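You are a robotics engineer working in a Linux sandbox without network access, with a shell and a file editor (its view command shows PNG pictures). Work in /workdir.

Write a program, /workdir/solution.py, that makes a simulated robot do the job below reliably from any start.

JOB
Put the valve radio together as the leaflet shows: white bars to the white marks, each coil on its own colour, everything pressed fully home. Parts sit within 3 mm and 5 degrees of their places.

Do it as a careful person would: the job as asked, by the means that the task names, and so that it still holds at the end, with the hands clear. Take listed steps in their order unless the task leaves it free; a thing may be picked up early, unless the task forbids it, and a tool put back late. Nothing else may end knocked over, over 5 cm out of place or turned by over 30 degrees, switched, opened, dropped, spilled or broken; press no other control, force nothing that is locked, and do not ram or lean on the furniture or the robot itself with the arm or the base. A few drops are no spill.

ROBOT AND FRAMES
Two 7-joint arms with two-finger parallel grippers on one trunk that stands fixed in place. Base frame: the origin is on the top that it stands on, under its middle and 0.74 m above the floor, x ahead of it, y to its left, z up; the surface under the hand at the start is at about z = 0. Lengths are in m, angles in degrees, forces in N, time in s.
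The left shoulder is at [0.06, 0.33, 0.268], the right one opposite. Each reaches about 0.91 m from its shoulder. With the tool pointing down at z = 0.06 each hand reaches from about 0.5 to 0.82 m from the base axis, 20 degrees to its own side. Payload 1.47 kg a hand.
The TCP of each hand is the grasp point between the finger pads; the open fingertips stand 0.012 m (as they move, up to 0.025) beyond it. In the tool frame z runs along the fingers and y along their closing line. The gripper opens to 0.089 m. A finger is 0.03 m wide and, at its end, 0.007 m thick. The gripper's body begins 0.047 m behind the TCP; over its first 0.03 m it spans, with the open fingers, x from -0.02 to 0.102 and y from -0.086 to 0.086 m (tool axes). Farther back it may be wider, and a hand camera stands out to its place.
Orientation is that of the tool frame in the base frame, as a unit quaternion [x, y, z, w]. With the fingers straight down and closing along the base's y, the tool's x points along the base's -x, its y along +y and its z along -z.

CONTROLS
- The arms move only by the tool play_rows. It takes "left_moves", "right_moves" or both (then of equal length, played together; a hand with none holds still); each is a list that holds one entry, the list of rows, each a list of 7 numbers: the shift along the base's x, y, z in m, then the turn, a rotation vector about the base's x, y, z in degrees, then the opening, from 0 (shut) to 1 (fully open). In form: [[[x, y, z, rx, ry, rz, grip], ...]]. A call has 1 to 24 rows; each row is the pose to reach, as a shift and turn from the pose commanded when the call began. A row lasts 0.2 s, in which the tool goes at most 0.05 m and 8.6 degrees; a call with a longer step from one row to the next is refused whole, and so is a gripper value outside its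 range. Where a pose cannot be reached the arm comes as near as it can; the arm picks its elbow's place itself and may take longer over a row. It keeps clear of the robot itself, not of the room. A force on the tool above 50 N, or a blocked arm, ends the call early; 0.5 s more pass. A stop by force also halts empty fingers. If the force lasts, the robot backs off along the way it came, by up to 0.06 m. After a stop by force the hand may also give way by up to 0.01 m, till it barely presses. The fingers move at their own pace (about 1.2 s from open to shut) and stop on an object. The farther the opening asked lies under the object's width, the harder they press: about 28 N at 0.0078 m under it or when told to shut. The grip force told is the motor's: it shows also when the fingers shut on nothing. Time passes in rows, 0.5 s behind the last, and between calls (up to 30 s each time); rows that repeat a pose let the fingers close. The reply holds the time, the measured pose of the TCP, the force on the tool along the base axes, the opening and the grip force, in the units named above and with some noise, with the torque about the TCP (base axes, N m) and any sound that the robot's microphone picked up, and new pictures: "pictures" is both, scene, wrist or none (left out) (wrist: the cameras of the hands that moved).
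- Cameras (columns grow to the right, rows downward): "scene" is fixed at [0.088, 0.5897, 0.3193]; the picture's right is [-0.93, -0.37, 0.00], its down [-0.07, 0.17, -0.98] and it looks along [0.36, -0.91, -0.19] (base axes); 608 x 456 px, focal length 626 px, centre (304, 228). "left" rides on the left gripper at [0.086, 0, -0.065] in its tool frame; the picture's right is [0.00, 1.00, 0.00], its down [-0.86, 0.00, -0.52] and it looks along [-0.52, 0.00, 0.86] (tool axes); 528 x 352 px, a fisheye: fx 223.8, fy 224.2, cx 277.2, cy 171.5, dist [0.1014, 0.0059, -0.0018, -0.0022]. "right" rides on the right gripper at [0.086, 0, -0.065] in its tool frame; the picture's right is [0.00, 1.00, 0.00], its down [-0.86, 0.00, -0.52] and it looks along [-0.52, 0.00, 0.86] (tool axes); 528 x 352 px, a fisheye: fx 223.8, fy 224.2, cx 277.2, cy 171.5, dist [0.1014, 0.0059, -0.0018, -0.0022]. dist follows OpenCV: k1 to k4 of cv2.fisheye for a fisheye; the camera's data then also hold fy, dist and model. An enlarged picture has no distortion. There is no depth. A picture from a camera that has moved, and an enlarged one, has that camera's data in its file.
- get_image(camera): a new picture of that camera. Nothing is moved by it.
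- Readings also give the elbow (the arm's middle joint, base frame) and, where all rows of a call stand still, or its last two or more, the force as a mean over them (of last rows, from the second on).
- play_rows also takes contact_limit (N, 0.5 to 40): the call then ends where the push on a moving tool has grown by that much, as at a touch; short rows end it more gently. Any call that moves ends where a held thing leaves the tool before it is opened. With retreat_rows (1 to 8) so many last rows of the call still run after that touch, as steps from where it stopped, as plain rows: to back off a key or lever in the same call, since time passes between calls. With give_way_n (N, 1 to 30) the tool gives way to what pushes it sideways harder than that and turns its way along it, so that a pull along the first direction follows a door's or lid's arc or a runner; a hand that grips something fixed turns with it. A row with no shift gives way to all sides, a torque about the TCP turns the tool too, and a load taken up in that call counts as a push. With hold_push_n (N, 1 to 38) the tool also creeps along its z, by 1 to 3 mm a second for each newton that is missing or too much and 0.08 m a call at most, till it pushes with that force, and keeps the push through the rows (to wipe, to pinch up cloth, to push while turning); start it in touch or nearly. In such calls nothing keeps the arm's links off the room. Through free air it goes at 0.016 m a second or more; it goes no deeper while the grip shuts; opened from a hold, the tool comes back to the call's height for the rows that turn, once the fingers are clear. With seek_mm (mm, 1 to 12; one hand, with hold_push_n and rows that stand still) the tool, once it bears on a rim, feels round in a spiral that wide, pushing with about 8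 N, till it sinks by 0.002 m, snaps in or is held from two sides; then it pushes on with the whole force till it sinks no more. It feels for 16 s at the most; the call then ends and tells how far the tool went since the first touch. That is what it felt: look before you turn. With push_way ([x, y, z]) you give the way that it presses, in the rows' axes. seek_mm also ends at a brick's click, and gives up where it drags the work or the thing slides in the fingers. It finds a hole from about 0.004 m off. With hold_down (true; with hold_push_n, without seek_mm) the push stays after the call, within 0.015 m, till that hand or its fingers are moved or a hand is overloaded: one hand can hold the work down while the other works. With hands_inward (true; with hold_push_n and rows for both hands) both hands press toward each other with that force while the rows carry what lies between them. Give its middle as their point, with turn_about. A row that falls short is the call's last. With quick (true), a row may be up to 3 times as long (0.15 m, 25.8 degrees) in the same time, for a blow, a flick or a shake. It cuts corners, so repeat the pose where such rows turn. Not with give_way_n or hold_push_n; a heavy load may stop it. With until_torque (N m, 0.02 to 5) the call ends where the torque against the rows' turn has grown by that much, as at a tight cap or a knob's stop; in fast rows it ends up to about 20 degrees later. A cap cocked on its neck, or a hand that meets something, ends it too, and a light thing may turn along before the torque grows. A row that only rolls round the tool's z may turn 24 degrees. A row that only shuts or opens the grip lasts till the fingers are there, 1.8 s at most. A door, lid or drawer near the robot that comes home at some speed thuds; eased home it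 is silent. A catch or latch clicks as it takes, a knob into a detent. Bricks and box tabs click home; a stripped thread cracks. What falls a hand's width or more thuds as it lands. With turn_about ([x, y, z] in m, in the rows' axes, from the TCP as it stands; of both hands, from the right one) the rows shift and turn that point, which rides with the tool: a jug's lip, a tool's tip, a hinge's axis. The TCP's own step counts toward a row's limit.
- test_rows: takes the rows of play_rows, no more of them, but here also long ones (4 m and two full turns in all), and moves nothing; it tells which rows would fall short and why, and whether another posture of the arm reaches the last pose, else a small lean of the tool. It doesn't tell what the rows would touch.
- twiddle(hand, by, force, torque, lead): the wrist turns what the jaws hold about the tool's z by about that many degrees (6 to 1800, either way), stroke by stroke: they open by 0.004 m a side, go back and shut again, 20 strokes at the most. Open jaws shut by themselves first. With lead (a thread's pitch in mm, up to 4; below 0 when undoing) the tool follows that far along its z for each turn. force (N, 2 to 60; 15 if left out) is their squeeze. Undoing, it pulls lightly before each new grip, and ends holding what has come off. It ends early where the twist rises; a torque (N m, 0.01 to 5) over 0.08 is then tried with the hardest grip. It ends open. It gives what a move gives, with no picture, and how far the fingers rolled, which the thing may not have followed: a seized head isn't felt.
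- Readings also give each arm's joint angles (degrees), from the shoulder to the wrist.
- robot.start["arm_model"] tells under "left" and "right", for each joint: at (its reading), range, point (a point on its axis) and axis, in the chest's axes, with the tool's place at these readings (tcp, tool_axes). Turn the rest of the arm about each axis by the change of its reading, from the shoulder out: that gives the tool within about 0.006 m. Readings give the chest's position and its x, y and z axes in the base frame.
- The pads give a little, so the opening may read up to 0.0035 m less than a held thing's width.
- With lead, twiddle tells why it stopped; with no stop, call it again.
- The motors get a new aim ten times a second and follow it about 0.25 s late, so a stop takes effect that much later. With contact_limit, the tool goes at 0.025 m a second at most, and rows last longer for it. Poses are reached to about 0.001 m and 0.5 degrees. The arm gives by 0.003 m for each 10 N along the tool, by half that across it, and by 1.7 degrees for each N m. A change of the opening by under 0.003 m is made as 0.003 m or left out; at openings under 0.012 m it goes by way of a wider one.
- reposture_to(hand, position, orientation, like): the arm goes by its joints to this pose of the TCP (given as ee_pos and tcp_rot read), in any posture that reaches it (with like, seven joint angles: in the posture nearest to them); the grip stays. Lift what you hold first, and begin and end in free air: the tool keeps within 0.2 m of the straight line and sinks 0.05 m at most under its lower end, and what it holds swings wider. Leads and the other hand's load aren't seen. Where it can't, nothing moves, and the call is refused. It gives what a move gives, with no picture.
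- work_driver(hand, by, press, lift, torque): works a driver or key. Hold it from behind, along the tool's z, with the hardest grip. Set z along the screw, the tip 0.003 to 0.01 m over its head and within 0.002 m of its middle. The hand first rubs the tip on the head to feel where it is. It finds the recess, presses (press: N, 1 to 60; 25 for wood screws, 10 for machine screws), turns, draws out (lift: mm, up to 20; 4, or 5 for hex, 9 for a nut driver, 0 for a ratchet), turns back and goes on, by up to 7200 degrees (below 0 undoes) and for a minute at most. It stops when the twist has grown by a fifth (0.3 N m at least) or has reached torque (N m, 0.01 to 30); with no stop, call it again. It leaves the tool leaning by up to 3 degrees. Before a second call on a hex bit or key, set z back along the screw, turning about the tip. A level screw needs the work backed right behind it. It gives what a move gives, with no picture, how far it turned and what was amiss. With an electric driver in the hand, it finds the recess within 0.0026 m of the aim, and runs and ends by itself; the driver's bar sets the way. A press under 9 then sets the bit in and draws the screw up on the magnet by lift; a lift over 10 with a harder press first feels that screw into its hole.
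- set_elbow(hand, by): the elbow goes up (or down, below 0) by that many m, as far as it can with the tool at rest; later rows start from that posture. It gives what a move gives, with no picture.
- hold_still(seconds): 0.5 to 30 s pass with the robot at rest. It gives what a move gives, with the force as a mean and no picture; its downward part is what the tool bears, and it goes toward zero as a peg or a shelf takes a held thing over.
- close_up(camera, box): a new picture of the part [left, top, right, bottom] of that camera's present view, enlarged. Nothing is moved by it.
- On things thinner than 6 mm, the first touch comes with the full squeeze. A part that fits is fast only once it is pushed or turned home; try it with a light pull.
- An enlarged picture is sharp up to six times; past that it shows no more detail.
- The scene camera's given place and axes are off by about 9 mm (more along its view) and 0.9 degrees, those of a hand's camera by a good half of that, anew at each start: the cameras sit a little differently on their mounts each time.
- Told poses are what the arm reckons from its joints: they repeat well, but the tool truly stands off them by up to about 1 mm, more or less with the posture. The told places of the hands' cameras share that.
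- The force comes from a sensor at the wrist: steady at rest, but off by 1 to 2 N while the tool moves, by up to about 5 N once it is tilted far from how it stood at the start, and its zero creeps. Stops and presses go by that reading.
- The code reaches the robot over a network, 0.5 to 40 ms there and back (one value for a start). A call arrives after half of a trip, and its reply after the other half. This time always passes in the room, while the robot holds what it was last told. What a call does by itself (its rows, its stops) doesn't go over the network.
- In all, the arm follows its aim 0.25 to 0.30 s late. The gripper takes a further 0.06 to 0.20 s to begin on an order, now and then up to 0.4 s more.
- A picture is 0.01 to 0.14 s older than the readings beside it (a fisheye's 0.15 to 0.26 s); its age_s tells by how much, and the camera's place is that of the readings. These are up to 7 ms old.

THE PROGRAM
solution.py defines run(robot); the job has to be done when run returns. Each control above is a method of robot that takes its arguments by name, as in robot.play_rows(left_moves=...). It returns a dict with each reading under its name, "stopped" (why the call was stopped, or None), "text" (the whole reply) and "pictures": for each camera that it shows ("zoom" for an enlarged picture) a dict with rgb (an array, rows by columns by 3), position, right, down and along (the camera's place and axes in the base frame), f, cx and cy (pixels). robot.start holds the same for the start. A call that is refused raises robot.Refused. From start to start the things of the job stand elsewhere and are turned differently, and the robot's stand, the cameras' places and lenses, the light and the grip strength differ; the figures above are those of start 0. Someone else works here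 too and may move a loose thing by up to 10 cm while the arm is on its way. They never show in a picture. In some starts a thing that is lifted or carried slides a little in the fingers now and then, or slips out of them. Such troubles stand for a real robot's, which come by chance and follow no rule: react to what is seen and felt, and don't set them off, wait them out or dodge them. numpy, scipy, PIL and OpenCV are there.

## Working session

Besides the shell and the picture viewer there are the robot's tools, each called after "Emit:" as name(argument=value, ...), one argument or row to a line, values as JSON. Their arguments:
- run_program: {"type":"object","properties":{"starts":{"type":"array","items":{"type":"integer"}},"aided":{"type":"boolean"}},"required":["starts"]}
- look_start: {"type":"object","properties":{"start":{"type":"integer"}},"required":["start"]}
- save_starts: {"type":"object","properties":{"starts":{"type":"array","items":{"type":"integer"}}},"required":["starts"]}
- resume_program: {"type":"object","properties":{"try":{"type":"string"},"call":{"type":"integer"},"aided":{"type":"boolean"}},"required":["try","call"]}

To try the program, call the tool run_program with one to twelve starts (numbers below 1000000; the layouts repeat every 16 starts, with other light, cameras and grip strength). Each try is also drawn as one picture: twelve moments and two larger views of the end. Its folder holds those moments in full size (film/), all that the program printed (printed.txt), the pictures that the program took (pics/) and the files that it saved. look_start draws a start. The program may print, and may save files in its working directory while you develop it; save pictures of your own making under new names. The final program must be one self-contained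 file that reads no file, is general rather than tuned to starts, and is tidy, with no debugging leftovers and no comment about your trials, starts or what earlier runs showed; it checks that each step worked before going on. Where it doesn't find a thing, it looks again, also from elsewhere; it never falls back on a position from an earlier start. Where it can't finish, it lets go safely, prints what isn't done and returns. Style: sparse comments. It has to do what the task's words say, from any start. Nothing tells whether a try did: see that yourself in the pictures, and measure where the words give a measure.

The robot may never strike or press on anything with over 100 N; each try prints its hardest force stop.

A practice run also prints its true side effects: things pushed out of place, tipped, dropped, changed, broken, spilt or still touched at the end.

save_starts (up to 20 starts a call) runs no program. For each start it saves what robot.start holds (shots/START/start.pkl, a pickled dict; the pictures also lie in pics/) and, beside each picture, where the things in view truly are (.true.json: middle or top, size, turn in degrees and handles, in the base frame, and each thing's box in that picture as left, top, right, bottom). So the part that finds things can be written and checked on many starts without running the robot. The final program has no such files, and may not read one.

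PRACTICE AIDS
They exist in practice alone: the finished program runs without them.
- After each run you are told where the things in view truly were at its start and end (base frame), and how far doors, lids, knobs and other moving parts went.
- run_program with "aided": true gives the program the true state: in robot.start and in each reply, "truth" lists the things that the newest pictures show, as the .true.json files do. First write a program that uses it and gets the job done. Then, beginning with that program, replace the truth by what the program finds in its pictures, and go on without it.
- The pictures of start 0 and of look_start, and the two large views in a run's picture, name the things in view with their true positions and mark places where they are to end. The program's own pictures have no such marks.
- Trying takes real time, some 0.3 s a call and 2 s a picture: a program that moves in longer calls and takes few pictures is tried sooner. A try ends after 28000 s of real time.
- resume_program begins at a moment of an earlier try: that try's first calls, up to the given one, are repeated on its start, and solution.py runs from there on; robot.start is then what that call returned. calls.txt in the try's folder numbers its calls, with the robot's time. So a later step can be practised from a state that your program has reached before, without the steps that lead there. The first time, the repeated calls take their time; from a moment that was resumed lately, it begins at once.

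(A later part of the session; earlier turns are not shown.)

```bash
cd /workdir && wc -l src/*.py && cat src/a_geom.py src/b_robot.py
```

```text
   98 src/a_geom.py
  272 src/b_robot.py
   48 src/c_view.py
  160 src/d_shape.py
  170 src/e_fit.py
   93 src/f_find.py
  535 src/g_job.py
   31 src/x_collect.py
   45 src/z_dbg.py
 1452 total
"""Puts the valve radio together with the right arm. Lengths are in mm, angles in degrees."""
from dataclasses import dataclass
from functools import cache
from itertools import product

import cv2
import numpy as np
from numpy.linalg import inv, norm
from scipy.ndimage import grey_dilation
from scipy.optimize import least_squares
from scipy.spatial.transform import Rotation

X, Y, Z = np.eye(3)
RANDOM = np.random.default_rng(1)


class Trouble(Exception):
    """A step did not work."""


# ---------------------------------------------------------------- geometry

def about(axis, angle):
    return Rotation.from_rotvec(np.multiply.outer(angle, axis), degrees=True).as_matrix()


def pose(place=(0, 0, 0), turn=(0, 0, 0)):
    frame = np.eye(4)
    frame[:3, :3] = Rotation.from_rotvec(turn, degrees=True).as_matrix()
    frame[:3, 3] = place
    return frame


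def put(frame, points):
    return np.asarray(points, float) @ frame[:3, :3].T + frame[:3, 3]


def moved(frame, shift=(0, 0, 0), turn=(0, 0, 0)):
    """The frame shifted and turned about its own origin, in base axes."""
    return pose(frame[:3, 3] + shift, turn) @ pose(-frame[:3, 3]) @ frame


def between(a, b):
    turn = Rotation.from_matrix(b[:3, :3] @ a[:3, :3].T).as_rotvec(degrees=True)
    return b[:3, 3] - a[:3, 3], turn


def heading(vector):
    return np.degrees(np.arctan2(vector[1], vector[0]))


def lean(frame):
    return np.degrees(np.arccos(np.clip(frame[2, 2], -1, 1)))


def unit(vectors):
    return vectors / np.maximum(norm(vectors, axis=-1, keepdims=True), 1e-9)


def corners(low, high):
    return np.array(list(product(*zip(low, high))), float)


def pointing(place, yaw, tilt=0):
    """Fingers down; at yaw 0 the camera is on the -x side, and a positive tilt raises it."""
    return pose(place, yaw * Z) @ pose(turn=(180 + tilt) * Y)


class Solid:
    """A box whose outline is grown by a radius; with no width it is a cylinder."""

    def __init__(self, frame, low, high, radius=0):
        self.frame = frame @ pose(np.add(low, high) / 2)
        self.half = np.subtract(high, low) / 2
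        self.radius = radius
        extent = abs(self.frame[:3, :3]) @ (self.half + (radius, radius, 0))
        self.box = self.frame[:3, 3] + [-extent, extent]

    def distance(self, points):
        d = abs((points - self.frame[:3, 3]) @ self.frame[:3, :3]) - self.half
        side = self.join(d[..., 0], d[..., 1]) - self.radius
        return self.join(side, d[..., 2])

    @staticmethod
    def join(a, b):
        return np.where((a > 0) & (b > 0), np.sqrt(a * a + b * b), np.maximum(a, b))


def distance(solids, points, most=40):
    """How far each point is from the nearest solid, up to a limit."""
    flat, boxes = points.reshape(-1, 3), np.reshape([solid.box for solid in solids], (-1, 2, 3))
    near = (boxes[:, 0] < flat.max(0) + most) & (boxes[:, 1] > flat.min(0) - most)
    nearest = np.full(points.shape[:-1], float(most))
    for i in np.flatnonzero(near.all(1)):
        nearest = np.minimum(nearest, solids[i].distance(points))
    return nearest


# ---------------------------------------------------------------- the robot's shape

OPEN = 89
SHOULDER = np.array([60, -330, 268.])
UPPER, FORE, WRIST = np.array([[52.5, 0, 293], [-77.5, 0, 342.5], [-76, 0, 246.8]])
LIMITS = np.array([[-175, -116, -175, -3, -175, -95, -175], [175, 118, 175, 181, 175, 178, 175]])
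CAPSULES = [  # link, two ends, radius
    (0, (0, 0, 0), (0, 75, 0), 52), (1, (0, 90, 0), (0, 80, 100), 40),
    (1, (0, 70, 110), (0, 0, 150), 45), (2, (0, 0, 153), (0, 0, 223), 45),
    (2, (52, 0, 293), (52, -70, 293), 48), (3, (0, -85, 0), (-77, -75, 120), 34),
    (3, (-77, -60, 125), (-77, 0, 125), 43), (4, (0, 0, -210), (0, 0, -140), 42),
    (4, (0, -30, -110), (0, -70, -60), 25), (4, (0, -70, -60), (0, -60, 0), 30),
    (4, (0, -50, 0), (0, 0, 0), 40), (5, (0, 0, 0), (-76, 0, 0), 42),
    (6, (0, 0, -250), (0, 0, -130), 40)]
TRUNK = [Solid(pose(SHOULDER), (0, 0, -268), (0, 0, -215), 82),
         Solid(pose(SHOULDER), (0, 0, -268), (0, 0, 50), 65)]
LENS = pose((86, 0, -65), -31.2 * Y) @ pose(turn=90 * Z)


def fingertip(gap):
    return np.sqrt(55 ** 2 - (gap / 2 - 9) ** 2) - 30


@cache
def hand_points(gap, pitch=7):
    """Points on the skin of the gripper and its camera, in the tool frame."""
    tip, y = fingertip(gap), gap / 2
    swing = 40.15 - np.degrees(np.arcsin((y - 9) / 55))
    _, ky, kz = (0, 35, -91) + about(X, swing) @ (0, 51, 25)
    outlines = [  # x from, x to, y, z
        [(-16, 16, y, tip - 40), (-16, 16, y, tip), (-16, 16, y + 6, tip),
         (-16, 16, y + 6, tip - 40)],
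        [(-9, 9, y + 12, tip - 8), (-9, 9, y + 12, tip - 40), (-14, 14, y + 19, tip - 46),
         (-14, 14, y + 32, tip - 60), (-8, 8, ky, kz), (-8, 8, ky, kz - 14), (-8, 8, 50, -100)],
        [(-20, 30, 0, -47), (-20, 30, 40, -47), (-20, 30, 53, -60), (-20, 30, 53, -105),
         (-37, 37, 37, -130)],
        [(-56, -32, 0, -80), (-56, -32, 16, -80), (-56, -32, 16, -122)],
        [(72, 100, 0, -61), (72, 100, 14, -61), (72, 111, 14, -75), (60, 111, 14, -100),
         (36, 70, 10, -122)]]
    points = []
    for outline in np.array(sum((list(zip(o, o[1:])) for o in outlines), [])):
        for x0, x1, y, z in np.linspace(*outline, int(np.ptp(outline, axis=0).max() / pitch) + 2):
            points += [(x, y, z) for x in np.linspace(x0, x1, int((x1 - x0) / pitch) + 2)]
    return np.unique(np.r_[points, np.multiply(points, (1, -1, 1))].round(1), axis=0)


def fingers(tool, gap):
    tip, y = fingertip(gap), gap / 2
    return [Solid(tool @ pose(turn=side * Z), low, high) for side in (0, 180) for low, high in (
        ((-17, y + 0.3, tip - 42), (17, y + 8, tip + 1)), ((-10, y, tip - 46), (10, y + 13, tip - 6)),
        ((-14, y + 2, -60), (14, y + 32, tip - 42)))]


def links(postures):
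    """Axes and origin of each link, for many postures at once."""
    postures = np.atleast_2d(postures) + (0, 0, 0, 0, 0, 0, 180)
    axes, origin, frames = np.eye(3), np.tile(SHOULDER, (len(postures), 1)), []
    steps = 0 * X, 0 * X, UPPER, FORE, 0 * X, WRIST, 0 * X
    for angle, axis, step in zip(postures.T, (Z, Y, Z, Y, Z, Y, Z), steps):
        axes = axes @ about(axis, angle)
        frames.append((axes, origin))
        origin = origin + axes @ step
    return frames


def carried(link, points):
    return points @ link[0].transpose(0, 2, 1) + link[1][:, None]


def postures_for(tool):
    """Elbow-up joint angles that reach the tool pose, sampled over the last joint."""
    q7 = np.tile(np.arange(-168, 169, 2.), 2)
    branch = np.repeat([1, -1], len(q7) // 2)
    hand = tool[:3, :3] @ about(Z, -180 - q7)
    span = np.einsum('nji,nj->ni', hand, tool[:3, 3] - hand @ WRIST - SHOULDER)
    a, b = norm(UPPER), norm(FORE)
    bend = ((span ** 2).sum(1) - a * a - b * b) / (2 * a * b)
    q4 = np.degrees(np.arccos(bend.clip(-1, 1))) + heading(UPPER[::-2]) - heading(FORE[::-2])
    fore = about(Y, -q4) @ UPPER + FORE
    rise = fore[:, 2] / np.hypot(span[:, 0], span[:, 2])
    q6 = branch * np.degrees(np.arccos(rise.clip(-1, 1))) - heading(span.T[::-2])
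    q5 = heading(fore.T) - heading(np.einsum('nij,nj->in', about(Y, q6), span))
    upper = hand @ about(Y, -q6) @ about(Z, -q5) @ about(Y, -q4)
    side = np.where(upper[:, 2, 0] < 0, 1, -1)
    q = np.c_[heading(side * upper[:, :, 2].T),
              side * np.degrees(np.arccos(upper[:, 2, 2].clip(-1, 1))),
              heading(side * (upper[:, 2] * (-1, 1, 1)).T), q4,
              (q5 + 180) % 360 - 180, (q6 + 180) % 360 - 180, q7]
    good = (abs(bend) < 1) & (abs(rise) < 1) & (abs(q[:, 4]) < 70)
    return q[good & ((q > LIMITS[0] + 2) & (q < LIMITS[1] - 2)).all(1)]


def arm_room(postures, solids):
    """How far the arm's links stay from the solids, and its wrist from the trunk, for each posture."""
    frames, rooms = links(postures), []
    for i, a, b, radius in CAPSULES:
        spine = carried(frames[i], np.linspace(a, b, 4))
        rooms.append(distance(solids + TRUNK * (i > 3), spine, radius + 36).min(1) - radius)
    return np.min(rooms, axis=0)


def hand_room(postures, solids, points):
    """How far points that ride with the tool stay from the solids and the upper arm."""
    frames = links(postures)
    points = carried(frames[6], points)
    room = distance(solids + TRUNK, points).min(1)
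    for i, a, b, radius in CAPSULES[:4]:
        centres = carried(frames[i], np.linspace(a, b, 3))
        room = np.minimum(room, norm(points[:, None] - centres[:, :, None], axis=-1).min((1, 2)) - radius)
    return room


def best_posture(tool, solids, near=None, loyalty=0.02):
    """The most comfortable posture for a tool pose, and its cost."""
    q = postures_for(tool)
    room = arm_room(q, solids) if len(q) else np.zeros(0)
    q, room = q[room > 6], room[room > 6]
    if not len(q):
        return None, np.inf
    slack = np.minimum(q - LIMITS[0], LIMITS[1] - q)
    cost = (abs(q[:, 4]) / 3 + (np.maximum(0, 35 - room) / 8) ** 2
            + (np.maximum(0, (15, 15, 15, 7, 15, 15, 22) - slack) ** 2).sum(1) / 12)
    if near is not None:
        cost += loyalty * abs(q - near)[:, 4:].sum(1)
    return q[cost.argmin()], cost.min()


# ---------------------------------------------------------------- moving

class Arm:
    def __init__(self, robot, side):
        self.robot, self.side = robot, side
        self.sounds = ''
        self.read(robot.start)
        self.aim, self.gap, self.clear_height = self.tool, OPEN, self.tool[2, 3]

    def read(self, reply):
        place, turn, self.joints, self.force, torque, width = (
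            np.array(reply[f'{self.side}_{name}'])
            for name in ('ee_pos', 'tcp_rot', 'joint angles', 'contact_force', 'ft_torque', 'width'))
        self.tool = pose(place * 1000, Rotation.from_quat(turn).as_rotvec(degrees=True))
        self.torque, self.width = torque * 1000, float(width * 1000)
        self.still = False
        self.sounds += str(reply.get('heard') or '')
        halted = bool(reply['stopped']) or 'out of reach' in reply['text']
        if halted:
            self.aim = self.tool
        return not halted

    def rows(self, goal, step=35):
        shift, turn = between(self.aim, goal)
        count = min(int(max(norm(shift) / step, norm(turn) / 8)) + 1, 23)
        return {f'{self.side}_moves': [[
            [*(k * shift / 1000).tolist(), *(k * turn).tolist(), float(self.gap / OPEN)]
            for k in np.minimum(np.arange(1, count + 2) / count, 1)]]}

    def line(self, goal, step=35, **options):
        """Goes straight to the goal; false if something stopped it."""
        reply = self.robot.play_rows(**self.rows(goal, step), **options)
        self.aim = goal
        return self.read(reply)

    def go(self, goal, step=35, **options):
        if not self.line(goal, step, **options):
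            raise Trouble('the hand was stopped on its way')

    def rise(self):
        """Goes straight up to the height at which the hand last travelled."""
        height, outward = self.clear_height, unit((self.aim[:3, 3] - SHOULDER) * (1, 1, 0))
        for _ in range(4):
            self.shift(np.clip(height - self.aim[2, 3], 0, 24) * Z, 6)
            if self.shift(max(0, height - self.aim[2, 3]) * Z, 20):
                return
            self.shift(2 * outward)
        raise Trouble('the hand cannot rise')

    def ease(self):
        """Takes the push off without lifting."""
        self.shift((self.tool - self.aim)[2, 3] * Z)

    def holds(self):
        self.rest()
        return self.gap == 0 and self.width > 6

    def snapped(self):
        return self.sounds.rfind('snap') > self.sounds.rfind('pop')

    def shift(self, by, step=35, **options):
        return self.line(moved(self.aim, by), step, **options)

    def reaches(self, goal):
        return 'fall short' not in self.robot.test_rows(**self.rows(goal))['text']

    def grip(self, gap):
        if gap != self.gap:
            self.gap = min(gap, OPEN)
            self.line(self.aim)

    def rest(self):
        if not self.still:
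            self.read(self.robot.hold_still(seconds=0.5))
            self.still = True

    def jump(self, tool, posture):
        reply = self.robot.reposture_to(
            hand=self.side, position=(tool[:3, 3] / 1000).tolist(), like=posture.tolist(),
            orientation=Rotation.from_matrix(tool[:3, :3]).as_quat().tolist())
        self.aim, self.clear_height = tool, tool[2, 3]
        dbg('  jump', tool[:3, 3].round(), posture.round(), (reply[f'{self.side}_joint angles'] - posture).round())
        if not self.read(reply):
            raise Trouble('the arm met something on its way')

    def travel(self, goal, solids, posture=None, load=np.zeros((0, 3))):
        """Goes through free air by the joints, round whatever is in the way."""
        if posture is None:
            posture = best_posture(goal, solids, self.joints)[0]
        if posture is None:
            raise Trouble('out of reach')
        points = np.r_[hand_points(max(self.gap, self.width), 16), load]
        for attempt in range(6):
            try:
                for stop in self.route(goal, posture, solids, points, direct=not attempt):
                    self.jump(*stop)
                return
            except self.robot.Refused as refusal:
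                dbg('  refused', refusal)
                continue
        raise Trouble('no way there')

    def route(self, goal, posture, solids, points, direct):
        def room(q):
            return np.minimum(arm_room(q, solids), hand_room(q, solids, points))

        def free(a, b):
            way = np.linspace(a[1], b[1], int(abs(a[1] - b[1]).max() / 5) + 8)
            axes, places = links(way)[6]
            straight = np.linspace(places[0], places[-1], len(way))
            if (places[:, 2].min() < straight[:, 2].min() - 35
                    or norm(places - straight, axis=1).max() > 170
                    or axes[:, 2, 2].max() > max(-0.75, axes[[0, -1], 2, 2].max() + 0.1)):
                return False
            rooms = room(way)
            return rooms.min() > min(25, 0.8 * rooms[0] - 1, 0.8 * rooms[-1] - 1, rooms[0] - 1)

        def length(*stops):
            return sum(norm((a[1] - b[1]) * (1, 1, 1, 1, 1, 1, 0.3)) for a, b in zip(stops, stops[1:]))

        start, end = (self.tool, self.joints), (goal, posture)
        if direct and free(start, end):
            return [end]
        stops = []
        for _ in range(120):
            bearing, reach, height, roll = RANDOM.uniform((-80, 170, 210, -160), (60, 380, 380, 160))
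            place = SHOULDER * (1, 1, 0) + about(Z, bearing) @ (reach, 0, height)
            tool = pointing(place, bearing + 180 + roll)
            q = best_posture(tool, solids)[0]
            if q is not None and room(q)[0] > 30:
                stops.append((tool, q))
        stops.sort(key=lambda stop: length(start, stop, end))
        firsts = []
        for stop in stops:
            if free(start, stop):
                if free(stop, end):
                    return [stop, end]
                firsts.append(stop)
        pairs = product(firsts, [stop for stop in stops if free(stop, end)])
        for a, b in sorted(pairs, key=lambda pair: length(start, *pair, end))[:200]:
            if free(a, b):
                return [a, b, end]
        raise Trouble('no free way there')
```

```bash
cd /workdir && sed -n 1,420p src/g_job.py
```

```text
# ---------------------------------------------------------------- planning a grasp

PICK_MARGIN, PLACE_MARGIN = 12, 7


@dataclass(eq=False)
class Part:
    kind: Kind
    frame: np.ndarray
    seated: bool = False


@dataclass
class Stop:
    """A tool pose among things, and the pose and posture from which the hand comes down to it."""
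    tool: np.ndarray
    above: np.ndarray
    posture: np.ndarray
    cost: float


@dataclass
class Plan:
    cost: float
    grasp: np.ndarray = None  # the tool in the part's frame
    width: float = None
    pick: Stop = None
    place: Stop = None


def plan_stop(tool, foot, solids, gap, reserve=4):
    skin = hand_points(gap)
    low, cost = best_posture(moved(tool, -reserve * Z), solids)
    if low is None or (room := hand_room(low, [], skin)[0]) < 2:
        return None
    for shortfall in 0, 30, 60, 90, 120:
        above = moved(tool, (190 - foot - shortfall) * Z)
        high = best_posture(above, solids, low, 0.3)[0]
        if high is not None and abs(high[6] - low[6]) < 30 and hand_room(high, solids, skin)[0] > 2:
            cost += best_posture(above, solids)[1] / 2 + shortfall / 6 + max(0, 12 - room) ** 2 / 4
            return Stop(tool, above, high, cost)
    return None


def tightness(solids, points):
    room = distance(solids, points + 4 * Z, 7).min()
    return np.inf if room < 1 else 0.6 * (7 - room) ** 2


def plan_grasp(kind, frame, seat, solids, shunned):
    """The best way to take a part so that it can also be set down."""
    flat = kind.period == 180
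    yaws = range(-180, 180, 90 if flat else 10)
    widths = {yaw: 2 * (kind.shape.radius + kind.shape.half[yaw % 180 == 0]) for yaw in yaws}
    ends, margins = (frame, seat), (PICK_MARGIN, PLACE_MARGIN)

    @cache
    def grasp(yaw, tilt, aside):
        tool = pose(turn=yaw * Z) @ pointing((aside, 0, kind.hold), 0, tilt) @ pose(-kind.depth * Z)
        return moved(tool, max(0, 3 - put(tool, hand_points(widths[yaw]))[:, 2].min()) * Z)

    @cache
    def cramp(end, *how):
        return tightness(solids, put(ends[end] @ grasp(*how), hand_points(widths[how[0]] + margins[end])))

    @cache
    def stop(end, *how):
        return plan_stop(ends[end] @ grasp(*how), ends[end][2, 3], solids, widths[how[0]] + margins[end])

    @cache
    def effort(how):
        yaw, tilt, aside = how
        blind = kind.period == 360 and abs(yaw) > 40  # the camera would not see the bar
        tried = sum(30 / (1 + norm(between(other, grasp(*how))[1]) / 8) for other in shunned)
        return 0.4 * abs(tilt) + abs(aside) + 8 * blind + tried

    best = Plan(np.inf)
    for how in sorted(product(yaws, range(-40, 41, 5), {-7 * flat, 0, 7 * flat}), key=effort):
        for spin in range(0, 360, kind.period or 10):
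            final, cost = ((how[0] + spin + 180) % 360 - 180, *how[1:]), effort(how)
            if cost >= best.cost - 2:
                return best
            cost += cramp(0, *how) + cramp(1, *final)
            if (cost < best.cost and (pick := stop(0, *how))
                    and cost + pick.cost < best.cost and (place := stop(1, *final))):
                cost += pick.cost + place.cost + abs(pick.posture[6] - place.posture[6]) / 100
                if cost < best.cost:
                    best = Plan(cost, grasp(*how), widths[how[0]], pick, place)
                    best.info = f'plan {how} {final[0]} cost {best.cost:.0f} tight {cramp(0, *how):.0f} {cramp(1, *final):.0f} stops {pick.cost:.0f} {place.cost:.0f} lift {(pick.above - pick.tool)[2, 3]:.0f} {pick.posture.round()}'  # dbg
    return best


def plan_presses(top, solids, joints):
    """Stops for pressing on a point with the shut fingertips, the best first."""
    options = []
    for slant in 0, 5, 10, 15, 20:
        if sum(cost < slant + 4 for cost, _ in options) > 4:
            break
        for yaw, roll in product(range(-180, 180, 15), {-slant, slant}):
            tool = pointing(top + 0.1 * slant * Z, yaw) @ pose(turn=roll * X) @ pose(-fingertip(0) * Z)
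            cost = slant + tightness(solids, put(tool, hand_points(0)))
            if cost < np.inf and (stop := plan_stop(tool, top[2], solids, 0, 25)):
                options.append((cost + stop.cost + abs(stop.posture - joints).max() / 20, stop))
    return [stop for _, stop in sorted(options, key=lambda option: option[0])]


def viewpoint(target, away, yaw, tilt):
    tool = pointing((0, 0, 0), yaw, tilt)
    return moved(tool, target - put(tool @ LENS, away * about(X, 14) @ Z))


# ---------------------------------------------------------------- the bench as seen

class Camera:
    def __init__(self, arm):
        self.arm = arm
        self.fisheye = View(arm.robot.start['pictures'][arm.side], pose())
        self.lens = inv(arm.tool) @ self.fisheye.told
        self.mount, self.gain = pose(), 1

    def view(self, points=None):
        """An enlarged view round the points, or the whole view."""
        arm = self.arm
        arm.rest()
        if points is None:
            picture = arm.robot.get_image(camera=arm.side)['pictures'][arm.side]
        else:
            pixels = self.fisheye.project(points, arm.tool @ self.lens @ self.mount)
            size = np.array(self.fisheye.rgb.shape[1::-1])
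            half = np.clip(np.ptp(pixels, axis=0).max() / 2 + 4, 45, 145)
            middle = ((pixels.min(0) + pixels.max(0)) / 2).clip(half, size - half)
            box = np.r_[middle - half, middle + half].astype(int).tolist()
            picture = arm.robot.close_up(camera=arm.side, box=box)['pictures']['zoom']
        keep('view', mount=self.mount, gain=self.gain, tool=arm.tool, width=arm.width, side=arm.side)
        return View(picture, self.mount, self.gain, fingers(arm.tool, arm.width))


class Bench:
    def __init__(self, arm):
        self.arm, self.camera = arm, Camera(arm)
        self.chassis = self.rack = None
        self.parts = []
        self.furniture = [  # a cautious guess until the bench has been seen
            Solid(pose(), (-900, -900, -99), (900, 900, 150)),
            Solid(pose(), (550, -900, 0), (900, 900, 270)),
            Solid(pose(), (-900, -2000, 0), (900, min(arm.tool[1, 3] - 85, -520), 2000))]

    def solids(self, but=None):
        solids = list(self.furniture)
        if self.chassis is not None and but is not CHASSIS:
            solids += CHASSIS.solids(self.chassis)
        if self.rack is not None and but is not RACK:
            solids += RACK.solids(self.rack)
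        return solids + [s for p in self.parts if p is not but for s in p.kind.shape.solids(p.frame)]

    def tour(self, stations, half=None):
        """Views from each station (target, distance, yaw, tilt) that can be reached."""
        views = []
        self.arm.grip(OPEN)
        for target, away, yaw, tilt in stations:
            solids, options = self.solids(), []
            for turn, back in product((0, -20, 20, -45, 45), (0, 40, 80)):
                tool = viewpoint(target + back * Y, away, yaw + turn, tilt)
                posture, cost = best_posture(tool, solids, self.arm.joints)
                if posture is not None and hand_room(posture, solids, hand_points(OPEN, 16))[0] > 25:
                    options.append((cost + abs(turn) / 4 + back / 5, tool, posture))
            if options:
                _, tool, posture = min(options, key=lambda option: option[0])
                self.arm.travel(tool, solids, posture)
                views.append(self.camera.view(half and target + corners((-half, -half, 0), (half, half, 0))))
        return views

    def learn(self):
        """Finds the chassis, calibrates the camera on it and maps the furniture."""
        for x, y, yaw in (310, -290, 25), (300, -170, 60), (330, -330, -90):
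            wide = self.tour([(np.array([x, y, 0]), 450, yaw, 17)])
            chassis = find_chassis(wide[0]) if wide else None
            if chassis is not None:
                break
        else:
            raise Trouble('the chassis is not in sight')
        self.chassis, self.camera.gain = chassis, colour_gain(wide, chassis)
        self.map_furniture(wide)
        top = put(chassis, 45 * Z)
        views = self.tour([(top, 230, 60, 30), (top, 210, 175, 20), (top, 230, -90, -10),
                           (top, 200, -60, 20), (top, 220, 0, -5)], 120)
        self.camera.gain = self.camera.gain * colour_gain(views, chassis)
        self.camera.mount, self.chassis = calibrate(views, chassis)
        self.map_furniture(wide + self.tour([(put(self.chassis, (120, -130, 0)), 330, 180, 17)]))
        self.furniture.pop()

    def map_furniture(self, views):
        views = [View(view.picture, self.camera.mount, self.camera.gain, view.screens) for view in views]
        origin = pose(self.chassis[:3, 3])
        wall = find_wall(views, self.chassis) - origin[1, 3]
        slopes = [pose(turn=yaw * Z) @ pose(turn=-62 * Y) for yaw in range(-12, 13, 2)]
        spots = grid(origin @ pose((200, -110, 0)), 80, 170, 5).reshape(-1, 3)
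        score, leaflet = search(views, LEAFLET, slopes, spots, count=3)[0]
        dbg('wall', wall, 'leaflet', score, leaflet[:3, 3])
        half = 214 if score > 0.2 else 900
        self.furniture = [
            Solid(origin, (-900, -900, -99), (900, 900, 0)),
            Solid(origin, (-900, -2000, 0), (900, wall + 3, 2000)),
            Solid(origin, (400, -900, 0), (900, 900, 2000)),
            Solid(leaflet, (-5, -half, -250), (303, half, 4)),
            Solid(origin, (-100, 190, 0), (400, 900, 110)),  # the neighbouring kit
            Solid(origin, (-400, -900, 0), (400, -150, 135))]  # parts not yet seen

    def survey(self):
        """Finds every part that is not home yet."""
        stations = [(put(pose(self.chassis[:3, 3]), (x, y, 0)), 350, yaw, tilt) for x, y, yaw, tilt in (
            (120, -130, 180, 17), (100, -300, -100, 17), (-60, -300, -90, 10))]
        views = self.tour(stations, 300)
        self.identify(views)

    def identify(self, views):
        self.parts = [part for part in self.parts if part.seated]
        spots = grid(pose(self.chassis[:3, 3] - 180 * Y), 280, 320, 4).reshape(-1, 3)

        def free(margin, but=None):
            return spots[distance(self.solids(but), spots + 15 * Z) > margin]

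        def wanted(kind):
            return len(kind.seats) - sum(part.kind is kind for part in self.parts)

        others = self.solids(RACK)
        racks = [] if self.rack is None else search(views, RACK, [self.rack], np.zeros((1, 3)), others, 1)
        if wanted(PLUG):
            turns = [pose(20 * Z, yaw * Z) for yaw in range(0, 180, 30)]
            plug = search(views, PLUG.shape, turns, free(8, RACK), others, 3)[0][1]
            turns = [pose(turn=yaw * Z) @ inv(pose((*PLUG.slots[0], 20))) for yaw in range(0, 360, 2)]
            racks += search(views, RACK, turns, plug[None, :3, 3], others, 1)
        score, self.rack = max(racks, key=lambda rack: rack[0])
        dbg('rack', score, self.rack[:3, 3], heading(self.rack[:, 0]))
        for kind in sorted(filter(wanted, KINDS), key=lambda kind: not kind.slots):
            if kind.slots:
                found = [fit(views, kind.shape, self.rack @ pose((*slot, 20)), (3, 3, 0, 0, 0, 0),
                             RACK.solids(self.rack))[::-1] for slot in kind.slots]
            else:
                found = search(views, kind.shape, [pose()], free(10), self.solids())
            dbg(' found', kind.name, [(round(float(q), 2), f[:2, 3].round().tolist()) for q, f in found[:3]])
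            self.parts += [Part(kind, frame) for score, frame in found if score > 0.3][:wanted(kind)]

    def locate(self, part, earlier=None):
        """Looks at a loose part again; an earlier view of it helps to tell its height."""
        shape, screens, upright = part.kind.shape, self.solids(part), pose(part.frame[:3, 3])
        reach, turn = 3 if earlier else 6, 4 * (part.kind.period == 180)
        view = self.camera.view(shape.bounds(part.frame, 2 * reach + 5))
        frame, quality = best_fit([view], shape, [part.frame], (reach, reach, 0, 0, 0, turn), screens, upright)
        dbg(' locate', between(part.frame, frame)[0], frame[:3, 3], f'{heading(frame[:, 0]):.1f} q{quality:.2f}', truth_near(frame[:3, 3]))
        if quality < 0.35:
            raise Trouble('it is not where it was')
        if earlier:
            both, agreement = fit([earlier, view], shape, frame, (2, 2, 1.5, 0, 0, turn), screens, upright)
            dbg('  both', between(frame, both)[0], both[:3, 3], f'q{agreement:.2f}')
            if abs(both[2, 3] - frame[2, 3]) < 2.5 and agreement > 0.7 * quality:
                frame = both
            keep('locate', kind=part.kind.name, frame=frame)
        part.frame = frame
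        return view

    def find_bar(self, part):
        """Looks at a keyed part from several sides until its white bar shows."""
        for side in 35, -35, 100, -100, 160, -160:
            for view in self.tour([(part.frame[:3, 3], 260, heading(part.frame[:, 0]) + side, -15)], 40):
                turn = bar_turn(view, part.frame, self.solids(part))
                dbg(' bar from', side, turn)
                if turn is not None:
                    part.frame = part.frame @ pose(turn=turn * (abs(turn) > 6) * Z)
                    return


# ---------------------------------------------------------------- the work

class Fitter:
    def __init__(self, robot):
        self.arm = Arm(robot, 'right')
        self.bench = Bench(self.arm)
        self.witness = Camera(Arm(robot, 'left'))
        self.hold = None  # the held part in the tool frame
        self.zero = None  # force and torque before the last touch

    def park_left(self):
        left = self.witness.arm
        x, y, z = left.aim[:3, 3]
        left.line(moved(left.aim, (min(0, 420 - x), 0, max(0, 350 - z))))
        mirrored = best_posture(pointing((380, -330, 350), 90), [])[0]
        left.jump(pointing((380, 330, 350), -90), mirrored)

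    def post_witness(self):
        """Holds the left hand's camera beside the chassis and calibrates it there."""
        camera, chassis = self.witness, self.bench.chassis
        tool = pointing((0, 0, 0), -90, -30)
        camera.arm.line(moved(tool, chassis[:3, 3] + (-55, 400, 260) - (tool @ LENS)[:3, 3]))
        self.bench.furniture.append(Solid(camera.arm.tool, (-110, -90, -400), (115, 90, 25)))
        for _ in range(3):
            views = [camera.view(put(chassis, corners((-90, y - 80, 0), (90, y + 80, 50)))) for y in (-60, 60)]
            pivot = moved(views[0].frame, put(chassis, 40 * Z) - views[0].frame[:3, 3])
            seen, quality = best_fit(views, CHASSIS, [chassis], (12, 12, 14, 1, 1, 1.2), [], pivot)
            dbg('witness', quality)
            if quality > 0.45:
                camera.mount = inv(views[0].told) @ chassis @ inv(seen) @ views[0].frame
                camera.gain = colour_gain(views, seen)
                return

    def choose(self, kind, seat, shunned):
        plans = {part: plan_grasp(kind, part.frame, seat, self.bench.solids(part), shunned)
                 for part in self.bench.parts if part.kind is kind and not part.seated}
        if not plans:
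            raise Trouble('it is not in sight')
        part, plan = min(plans.items(), key=lambda item: item[1].cost)
        if not plan.pick:
            raise Trouble('no grasp has room')
        dbg(kind.name, plan.info)
        return part, plan

    def approach(self, kind, seat, shunned):
        """Brings the open fingers just over a loose part of the kind; gives the part and the plan."""
        arm, bench, checked = self.arm, self.bench, []
        for _ in range(8):
            part, plan = self.choose(kind, seat, shunned)
            arm.grip(plan.width + PICK_MARGIN)
            arm.travel(plan.pick.above, bench.solids(), plan.pick.posture)
            if not arm.reaches(moved(plan.pick.tool, -2 * Z)):
                dbg(' not in reach')
                shunned.append(plan.grasp)
                continue
            view = bench.locate(part)
            if norm(between(plan.pick.tool, part.frame @ plan.grasp)[0]) > 3:
                continue
            arm.go(moved(part.frame @ plan.grasp, (kind.shape.height - kind.hold + 30) * Z), 20)
            view = bench.locate(part, view)
            if kind.period < 360 or part in checked:
                return part, plan
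            turn = bar_turn(view, part.frame, bench.solids(part))
            if turn is not None and abs(turn) < 6:
                return part, plan
            arm.rise()
            bench.find_bar(part)
            checked.append(part)
        raise Trouble('the hand cannot get at it')

    def take(self, part, plan):
        arm = self.arm
        arm.go(part.frame @ plan.grasp, contact_limit=8)
        arm.grip(0)
        if not arm.holds() or abs(arm.width - plan.width) > 3.5:
            arm.grip(max(arm.width, plan.width) + PICK_MARGIN)
            raise Trouble('the grasp missed')
        dbg(' gripped', arm.width, *between(part.frame @ plan.grasp, arm.tool))
        self.hold = inv(arm.tool) @ part.frame

    def carry(self, part, stop):
        arm = self.arm
        arm.rise()
        load = put(self.hold, part.kind.shape.edges[::25, 0])
        arm.travel(stop.above, self.bench.solids(part), stop.posture, load)

    def measure(self, part, seat):
        """Finds how the part sits in the fingers, from both hands' cameras."""
        arm, bench, kind = self.arm, self.bench, part.kind
        if not arm.holds():
            raise Trouble('it slipped out of the fingers')
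        part.frame = arm.tool @ self.hold
        points = np.r_[kind.shape.bounds(part.frame, 8), put(seat, corners((-30, -30, 0), (30, 30, 0)))]
        views = [camera.view(points) for camera in (bench.camera, self.witness)]
        for view in views:
            view.screens = fingers(arm.tool, arm.width)
            seen, quality = fit([view], CHASSIS, bench.chassis, (3, 3, 0, 0, 0, 0), bench.solids(CHASSIS))
            if quality > 0.35:
                view.frame = bench.chassis @ inv(seen) @ view.frame
            dbg(' chassis', between(bench.chassis, seen)[0][:2], f'q{quality:.2f}')
        frame, quality = best_fit(
            views, kind.shape, [moved(part.frame, -sag * Z) for sag in (0, 5, 10, 16)],
            (3, 1.5, 5, 3, 6, 4 * bool(kind.period)), bench.solids(part), arm.tool @ pose(kind.depth * Z))
        keep('hand', kind=kind.name, frame=frame, hold=self.hold, tool=arm.tool, width=arm.width, eyes=[v.frame for v in views], parts=[(p.kind.name, p.frame) for p in bench.parts if p is not part], chassis=bench.chassis)
        dbg(' in hand', *between(self.hold, inv(arm.tool) @ frame), f'q{quality:.2f} at', frame[:3, 3], f'{heading(frame[:, 0]):.1f}', truth_near(put(frame, 20 * Z)))
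        if quality > 0.3:
            self.hold = inv(arm.tool) @ frame

    def touch_down(self, goal, height):
        """Settles exactly over the goal and comes down until something is felt."""
        arm = self.arm
        over = moved(goal, height * Z)
        for _ in range(3):
            shift, turn = between(arm.tool, over)
            if norm(shift[:2]) < 0.35 and abs(shift[2]) < 2 and norm(turn) < 0.7:
                break
            arm.go(moved(arm.aim, shift, turn), 10)
        arm.rest()
        self.zero = arm.force, arm.torque
        arm.shift(-height * Z, 3, contact_limit=4)

    def push(self, goal, floor, limit, axis=None):
        """Presses down, yielding sideways and about the axis; gives the height left above the goal.

        It ends at the floor or at the force limit, which is eased once the part has snapped in."""
        arm, stalls, hardest = self.arm, 0, 17
        for _ in range(30):
            force, torque = arm.force - self.zero[0], arm.torque - self.zero[1]
            off = goal[:3, 3] - arm.tool[:3, 3]
            twist = 0 if axis is None else (torque - np.cross(axis - arm.tool[:3, 3], force))[2]
            dbg('   push', -off, force, round(twist))
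            if arm.snapped():
                limit, stalls = min(limit, hardest + 8), 2
            hardest = max(hardest, force[2])
            stalls += force[2] > limit - 1.5
            if stalls > 2 or -off[2] < floor or norm(force) > 46:
                break
            shift = 0.2 * force + 0.3 * off
            shift[2] = -min(2, 0.25 * (limit - force[2]) + 0.1)
            if not arm.line(moved(arm.aim, shift, np.clip(twist / 250, -1, 1) * (abs(twist) > 35) * Z)):
                break
        return arm.tool[2, 3] - goal[2, 3]

    def insert(self, part, seat):
        """Sets the held part far enough into the seat to stand by itself."""
        arm, kind = self.arm, part.kind
        hover = moved(seat, (130 - seat[2, 3]) * Z)
        pushing = kind.stroke - 6.5, 14, seat[:3, 3] if kind.period else None
```

```bash
cd /workdir && sed -n 420,540p src/g_job.py; cat src/z_dbg.py; cat dev/sum.sh
```

```text
        pushing = kind.stroke - 6.5, 14, seat[:3, 3] if kind.period else None
        for attempt in range(5):
            for look in range(4):
                shift, turn = between(arm.aim, hover @ inv(self.hold))
                arm.go(hover @ inv(self.hold), 20)
                if look and norm(shift) < 4 and norm(turn) < 4:
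                    break
                self.measure(part, seat)
            goal, arm.sounds = seat @ inv(self.hold), ''
            self.touch_down(goal, 70 if kind is CAN else kind.stroke + 6)
            left = self.push(goal, *pushing)
            if left > kind.stroke - 3.5 and attempt % 2:
                arm.ease()
                arm.line(arm.aim, hold_push_n=10, seek_mm=3, push_way=[0, 0, -1])
                arm.aim = arm.tool
                dbg(' SEEK', (arm.tool - goal)[:3, 3])
                left = self.push(moved(goal, (arm.tool - goal)[:3, 3] * (1, 1, 0)), *pushing)
            arm.ease()
            if not arm.holds():
                raise Trouble('it slipped out of the fingers')
            if left < kind.stroke - 3.5 or arm.snapped():
                return
            dbg(' MISSED', left)
        raise Trouble('it does not go in')

    def put_back(self, part, stop, source):
        arm = self.arm
        try:
            self.carry(part, stop)
            self.insert(part, source)
        except Trouble:
            if arm.holds():
                arm.shift(-(arm.tool @ self.hold)[2, 3] * Z, contact_limit=3)

    def place(self, kind, seat, shunned):
        """Takes a loose part and stands it in the seat."""
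        arm = self.arm
        part, plan = self.approach(kind, seat, shunned)
        source, seat = part.frame, plan.place.tool @ inv(plan.grasp)
        shunned.append(plan.grasp)
        self.take(part, plan)
        try:
            self.carry(part, plan.place)
            self.insert(part, seat)
        except Trouble as trouble:
            dbg('trouble in hand:', trouble)
            if arm.holds():
                self.put_back(part, plan.pick, source)
            raise
        finally:
            arm.grip(plan.width + PLACE_MARGIN)
        part.frame, part.seated = seat, True

    def press(self, part):
        """Presses a seated part home with the shut fingertips."""
        arm, bench = self.arm, self.bench
        top = put(part.frame, part.kind.shape.height * Z)
        arm.rise()
        for stop in plan_presses(top, bench.solids(part), arm.joints)[:9:3]:
            arm.grip(0)
            arm.travel(stop.above, bench.solids(), stop.posture)
            if not arm.reaches(moved(stop.tool, -14 * Z)):
                dbg(' press not in reach')
                continue
            self.touch_down(stop.tool, 14)
            left = self.push(stop.tool, -4, 44)
            arm.rise()
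            dbg(' DONE' if abs(left) < 2.5 else ' ODD', round(left, 1), arm.sounds)
            if left < -3.5:
                part.seated = False
                raise Trouble('it did not stay in its seat')
            if left < (2.5 if arm.snapped() else 0.3):
                return
        raise Trouble('it does not go fully home')

    def complete(self, kind, seat):
        """Brings a part home, looking again and trying anew after a mishap; gives the last mishap."""
        bench, shunned, mishap = self.bench, [], None

        def seated():
            return [p for p in bench.parts if p.seated and norm((p.frame - seat)[:3, 3]) < 1]

        for _ in range(6):
            try:
                if mishap:
                    self.arm.rise()
                    bench.survey()
                if not seated():
                    self.place(kind, seat, shunned)
                self.press(seated()[0])
                return None
            except (Trouble, self.arm.robot.Refused) as trouble:
                mishap = trouble
                dbg('TROUBLE', kind.name, trouble)
        return mishap

    def work(self):
        self.park_left()
        self.bench.learn()
        self.bench.survey()
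        self.post_witness()
        failed = []
        for kind in KINDS:
            for spot in kind.seats:
                if spot[:2] in failed:
                    mishap = 'its coil is not home'
                else:
                    mishap = self.complete(kind, self.bench.chassis @ pose(spot))
                if mishap:
                    failed.append(spot[:2])
                    print(f'Not done: {kind.name} at {spot[:2]} on the chassis: {mishap}')
        self.arm.rise()


def run(robot):
    Fitter(robot).work()


# ================================================================ dev harness
import pickle as _pk, time as _tm, traceback as _tb
np.set_printoptions(precision=2, suppress=True, linewidth=200)
_LOG = None
_KEEP = []
_STATE = {'n': 0}
def dbg(*a):
    if _LOG is None: print(*a)
    else: print(*a, file=_LOG, flush=True)
def keep(tag, **k):
    _KEEP.append(dict(tag=tag, call=_STATE['n'], **k))
class _Proxy:
    def __init__(s, r): s._r = r; s.start = r.start; s.Refused = r.Refused; s.calls = open('detail.txt', 'w')
    def __getattr__(s, name):
        f = getattr(s._r, name)
        def g(**k):
            _STATE['n'] += 1
            o = f(**k)
            kk = {a: (np.round(b[0][-1], 4).tolist(), len(b[0])) if a.endswith('moves') else (np.round(b, 3).tolist() if isinstance(b, list) else b) for a, b in k.items()}
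            extra = [l for l in o['text'].split('\n') if not l.startswith(('left_', 'right_', 'chest', 'time', 'head', 'truth')) and 'joints allow' not in l]
            print(_STATE['n'], name, kk, '->', *[f"{a[6:]}={o[a]}" for a in ('right_ee_pos', 'right_tcp_rot', 'right_contact_force', 'right_ft_torque', 'right_width', 'right_joint angles') if a in o], o.get('time'), str(extra)[:400], file=s.calls, flush=True)
            if o.get('heard'): dbg('  HEARD', _STATE['n'], o['heard'])
            if o.get('pictures'):
                for c, p in o['pictures'].items(): _KEEP.append(dict(tag='pic', call=_STATE['n'], pic=p, truth=o.get('truth')))
                _STATE['truth'] = o.get('truth')
            return o
        return g
def truth_near(p):
    T = _STATE.get('truth')
    if not T: return ''
    T = T['things'] if isinstance(T, dict) else T
    if not T: return ''
    t = min(T, key=lambda t: norm(np.multiply(t['centre'], 1000) - p))
    return f"TRUTH {t['name']} {np.multiply(t['centre'], 1000)} yaw {t['yaw']} tilt {t['tilt']}"
_run = run
def run(robot):
    global _LOG
    _LOG = open('log.txt', 'w'); t = _tm.time()
    try: _run(_Proxy(robot))
    except BaseException:
        dbg(_tb.format_exc()); raise
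    finally:
        dbg('calls', _STATE['n'], 'real', round(_tm.time() - t), 'cpu', round(_tm.process_time()), 'MB', __import__('resource').getrusage(0).ru_maxrss // 1024); _pk.dump(_KEEP, open('S.pkl', 'wb'))
for d in /workdir/runs/$1_start*; do echo "== $(basename $d) snaps $(grep -c 'DONE .* snap$' $d/log.txt)/$(grep -c DONE $d/log.txt) $(tail -n1 $d/log.txt)"; grep 'TROUBLE\|ODD\|SEEK\|MISSED\|not in reach\|HEARD\|Error' $d/log.txt | grep -v 'HEARD [0-9]* snap$' | cut -c1-70 | tr '\n' ';'; echo; done | grep .
```

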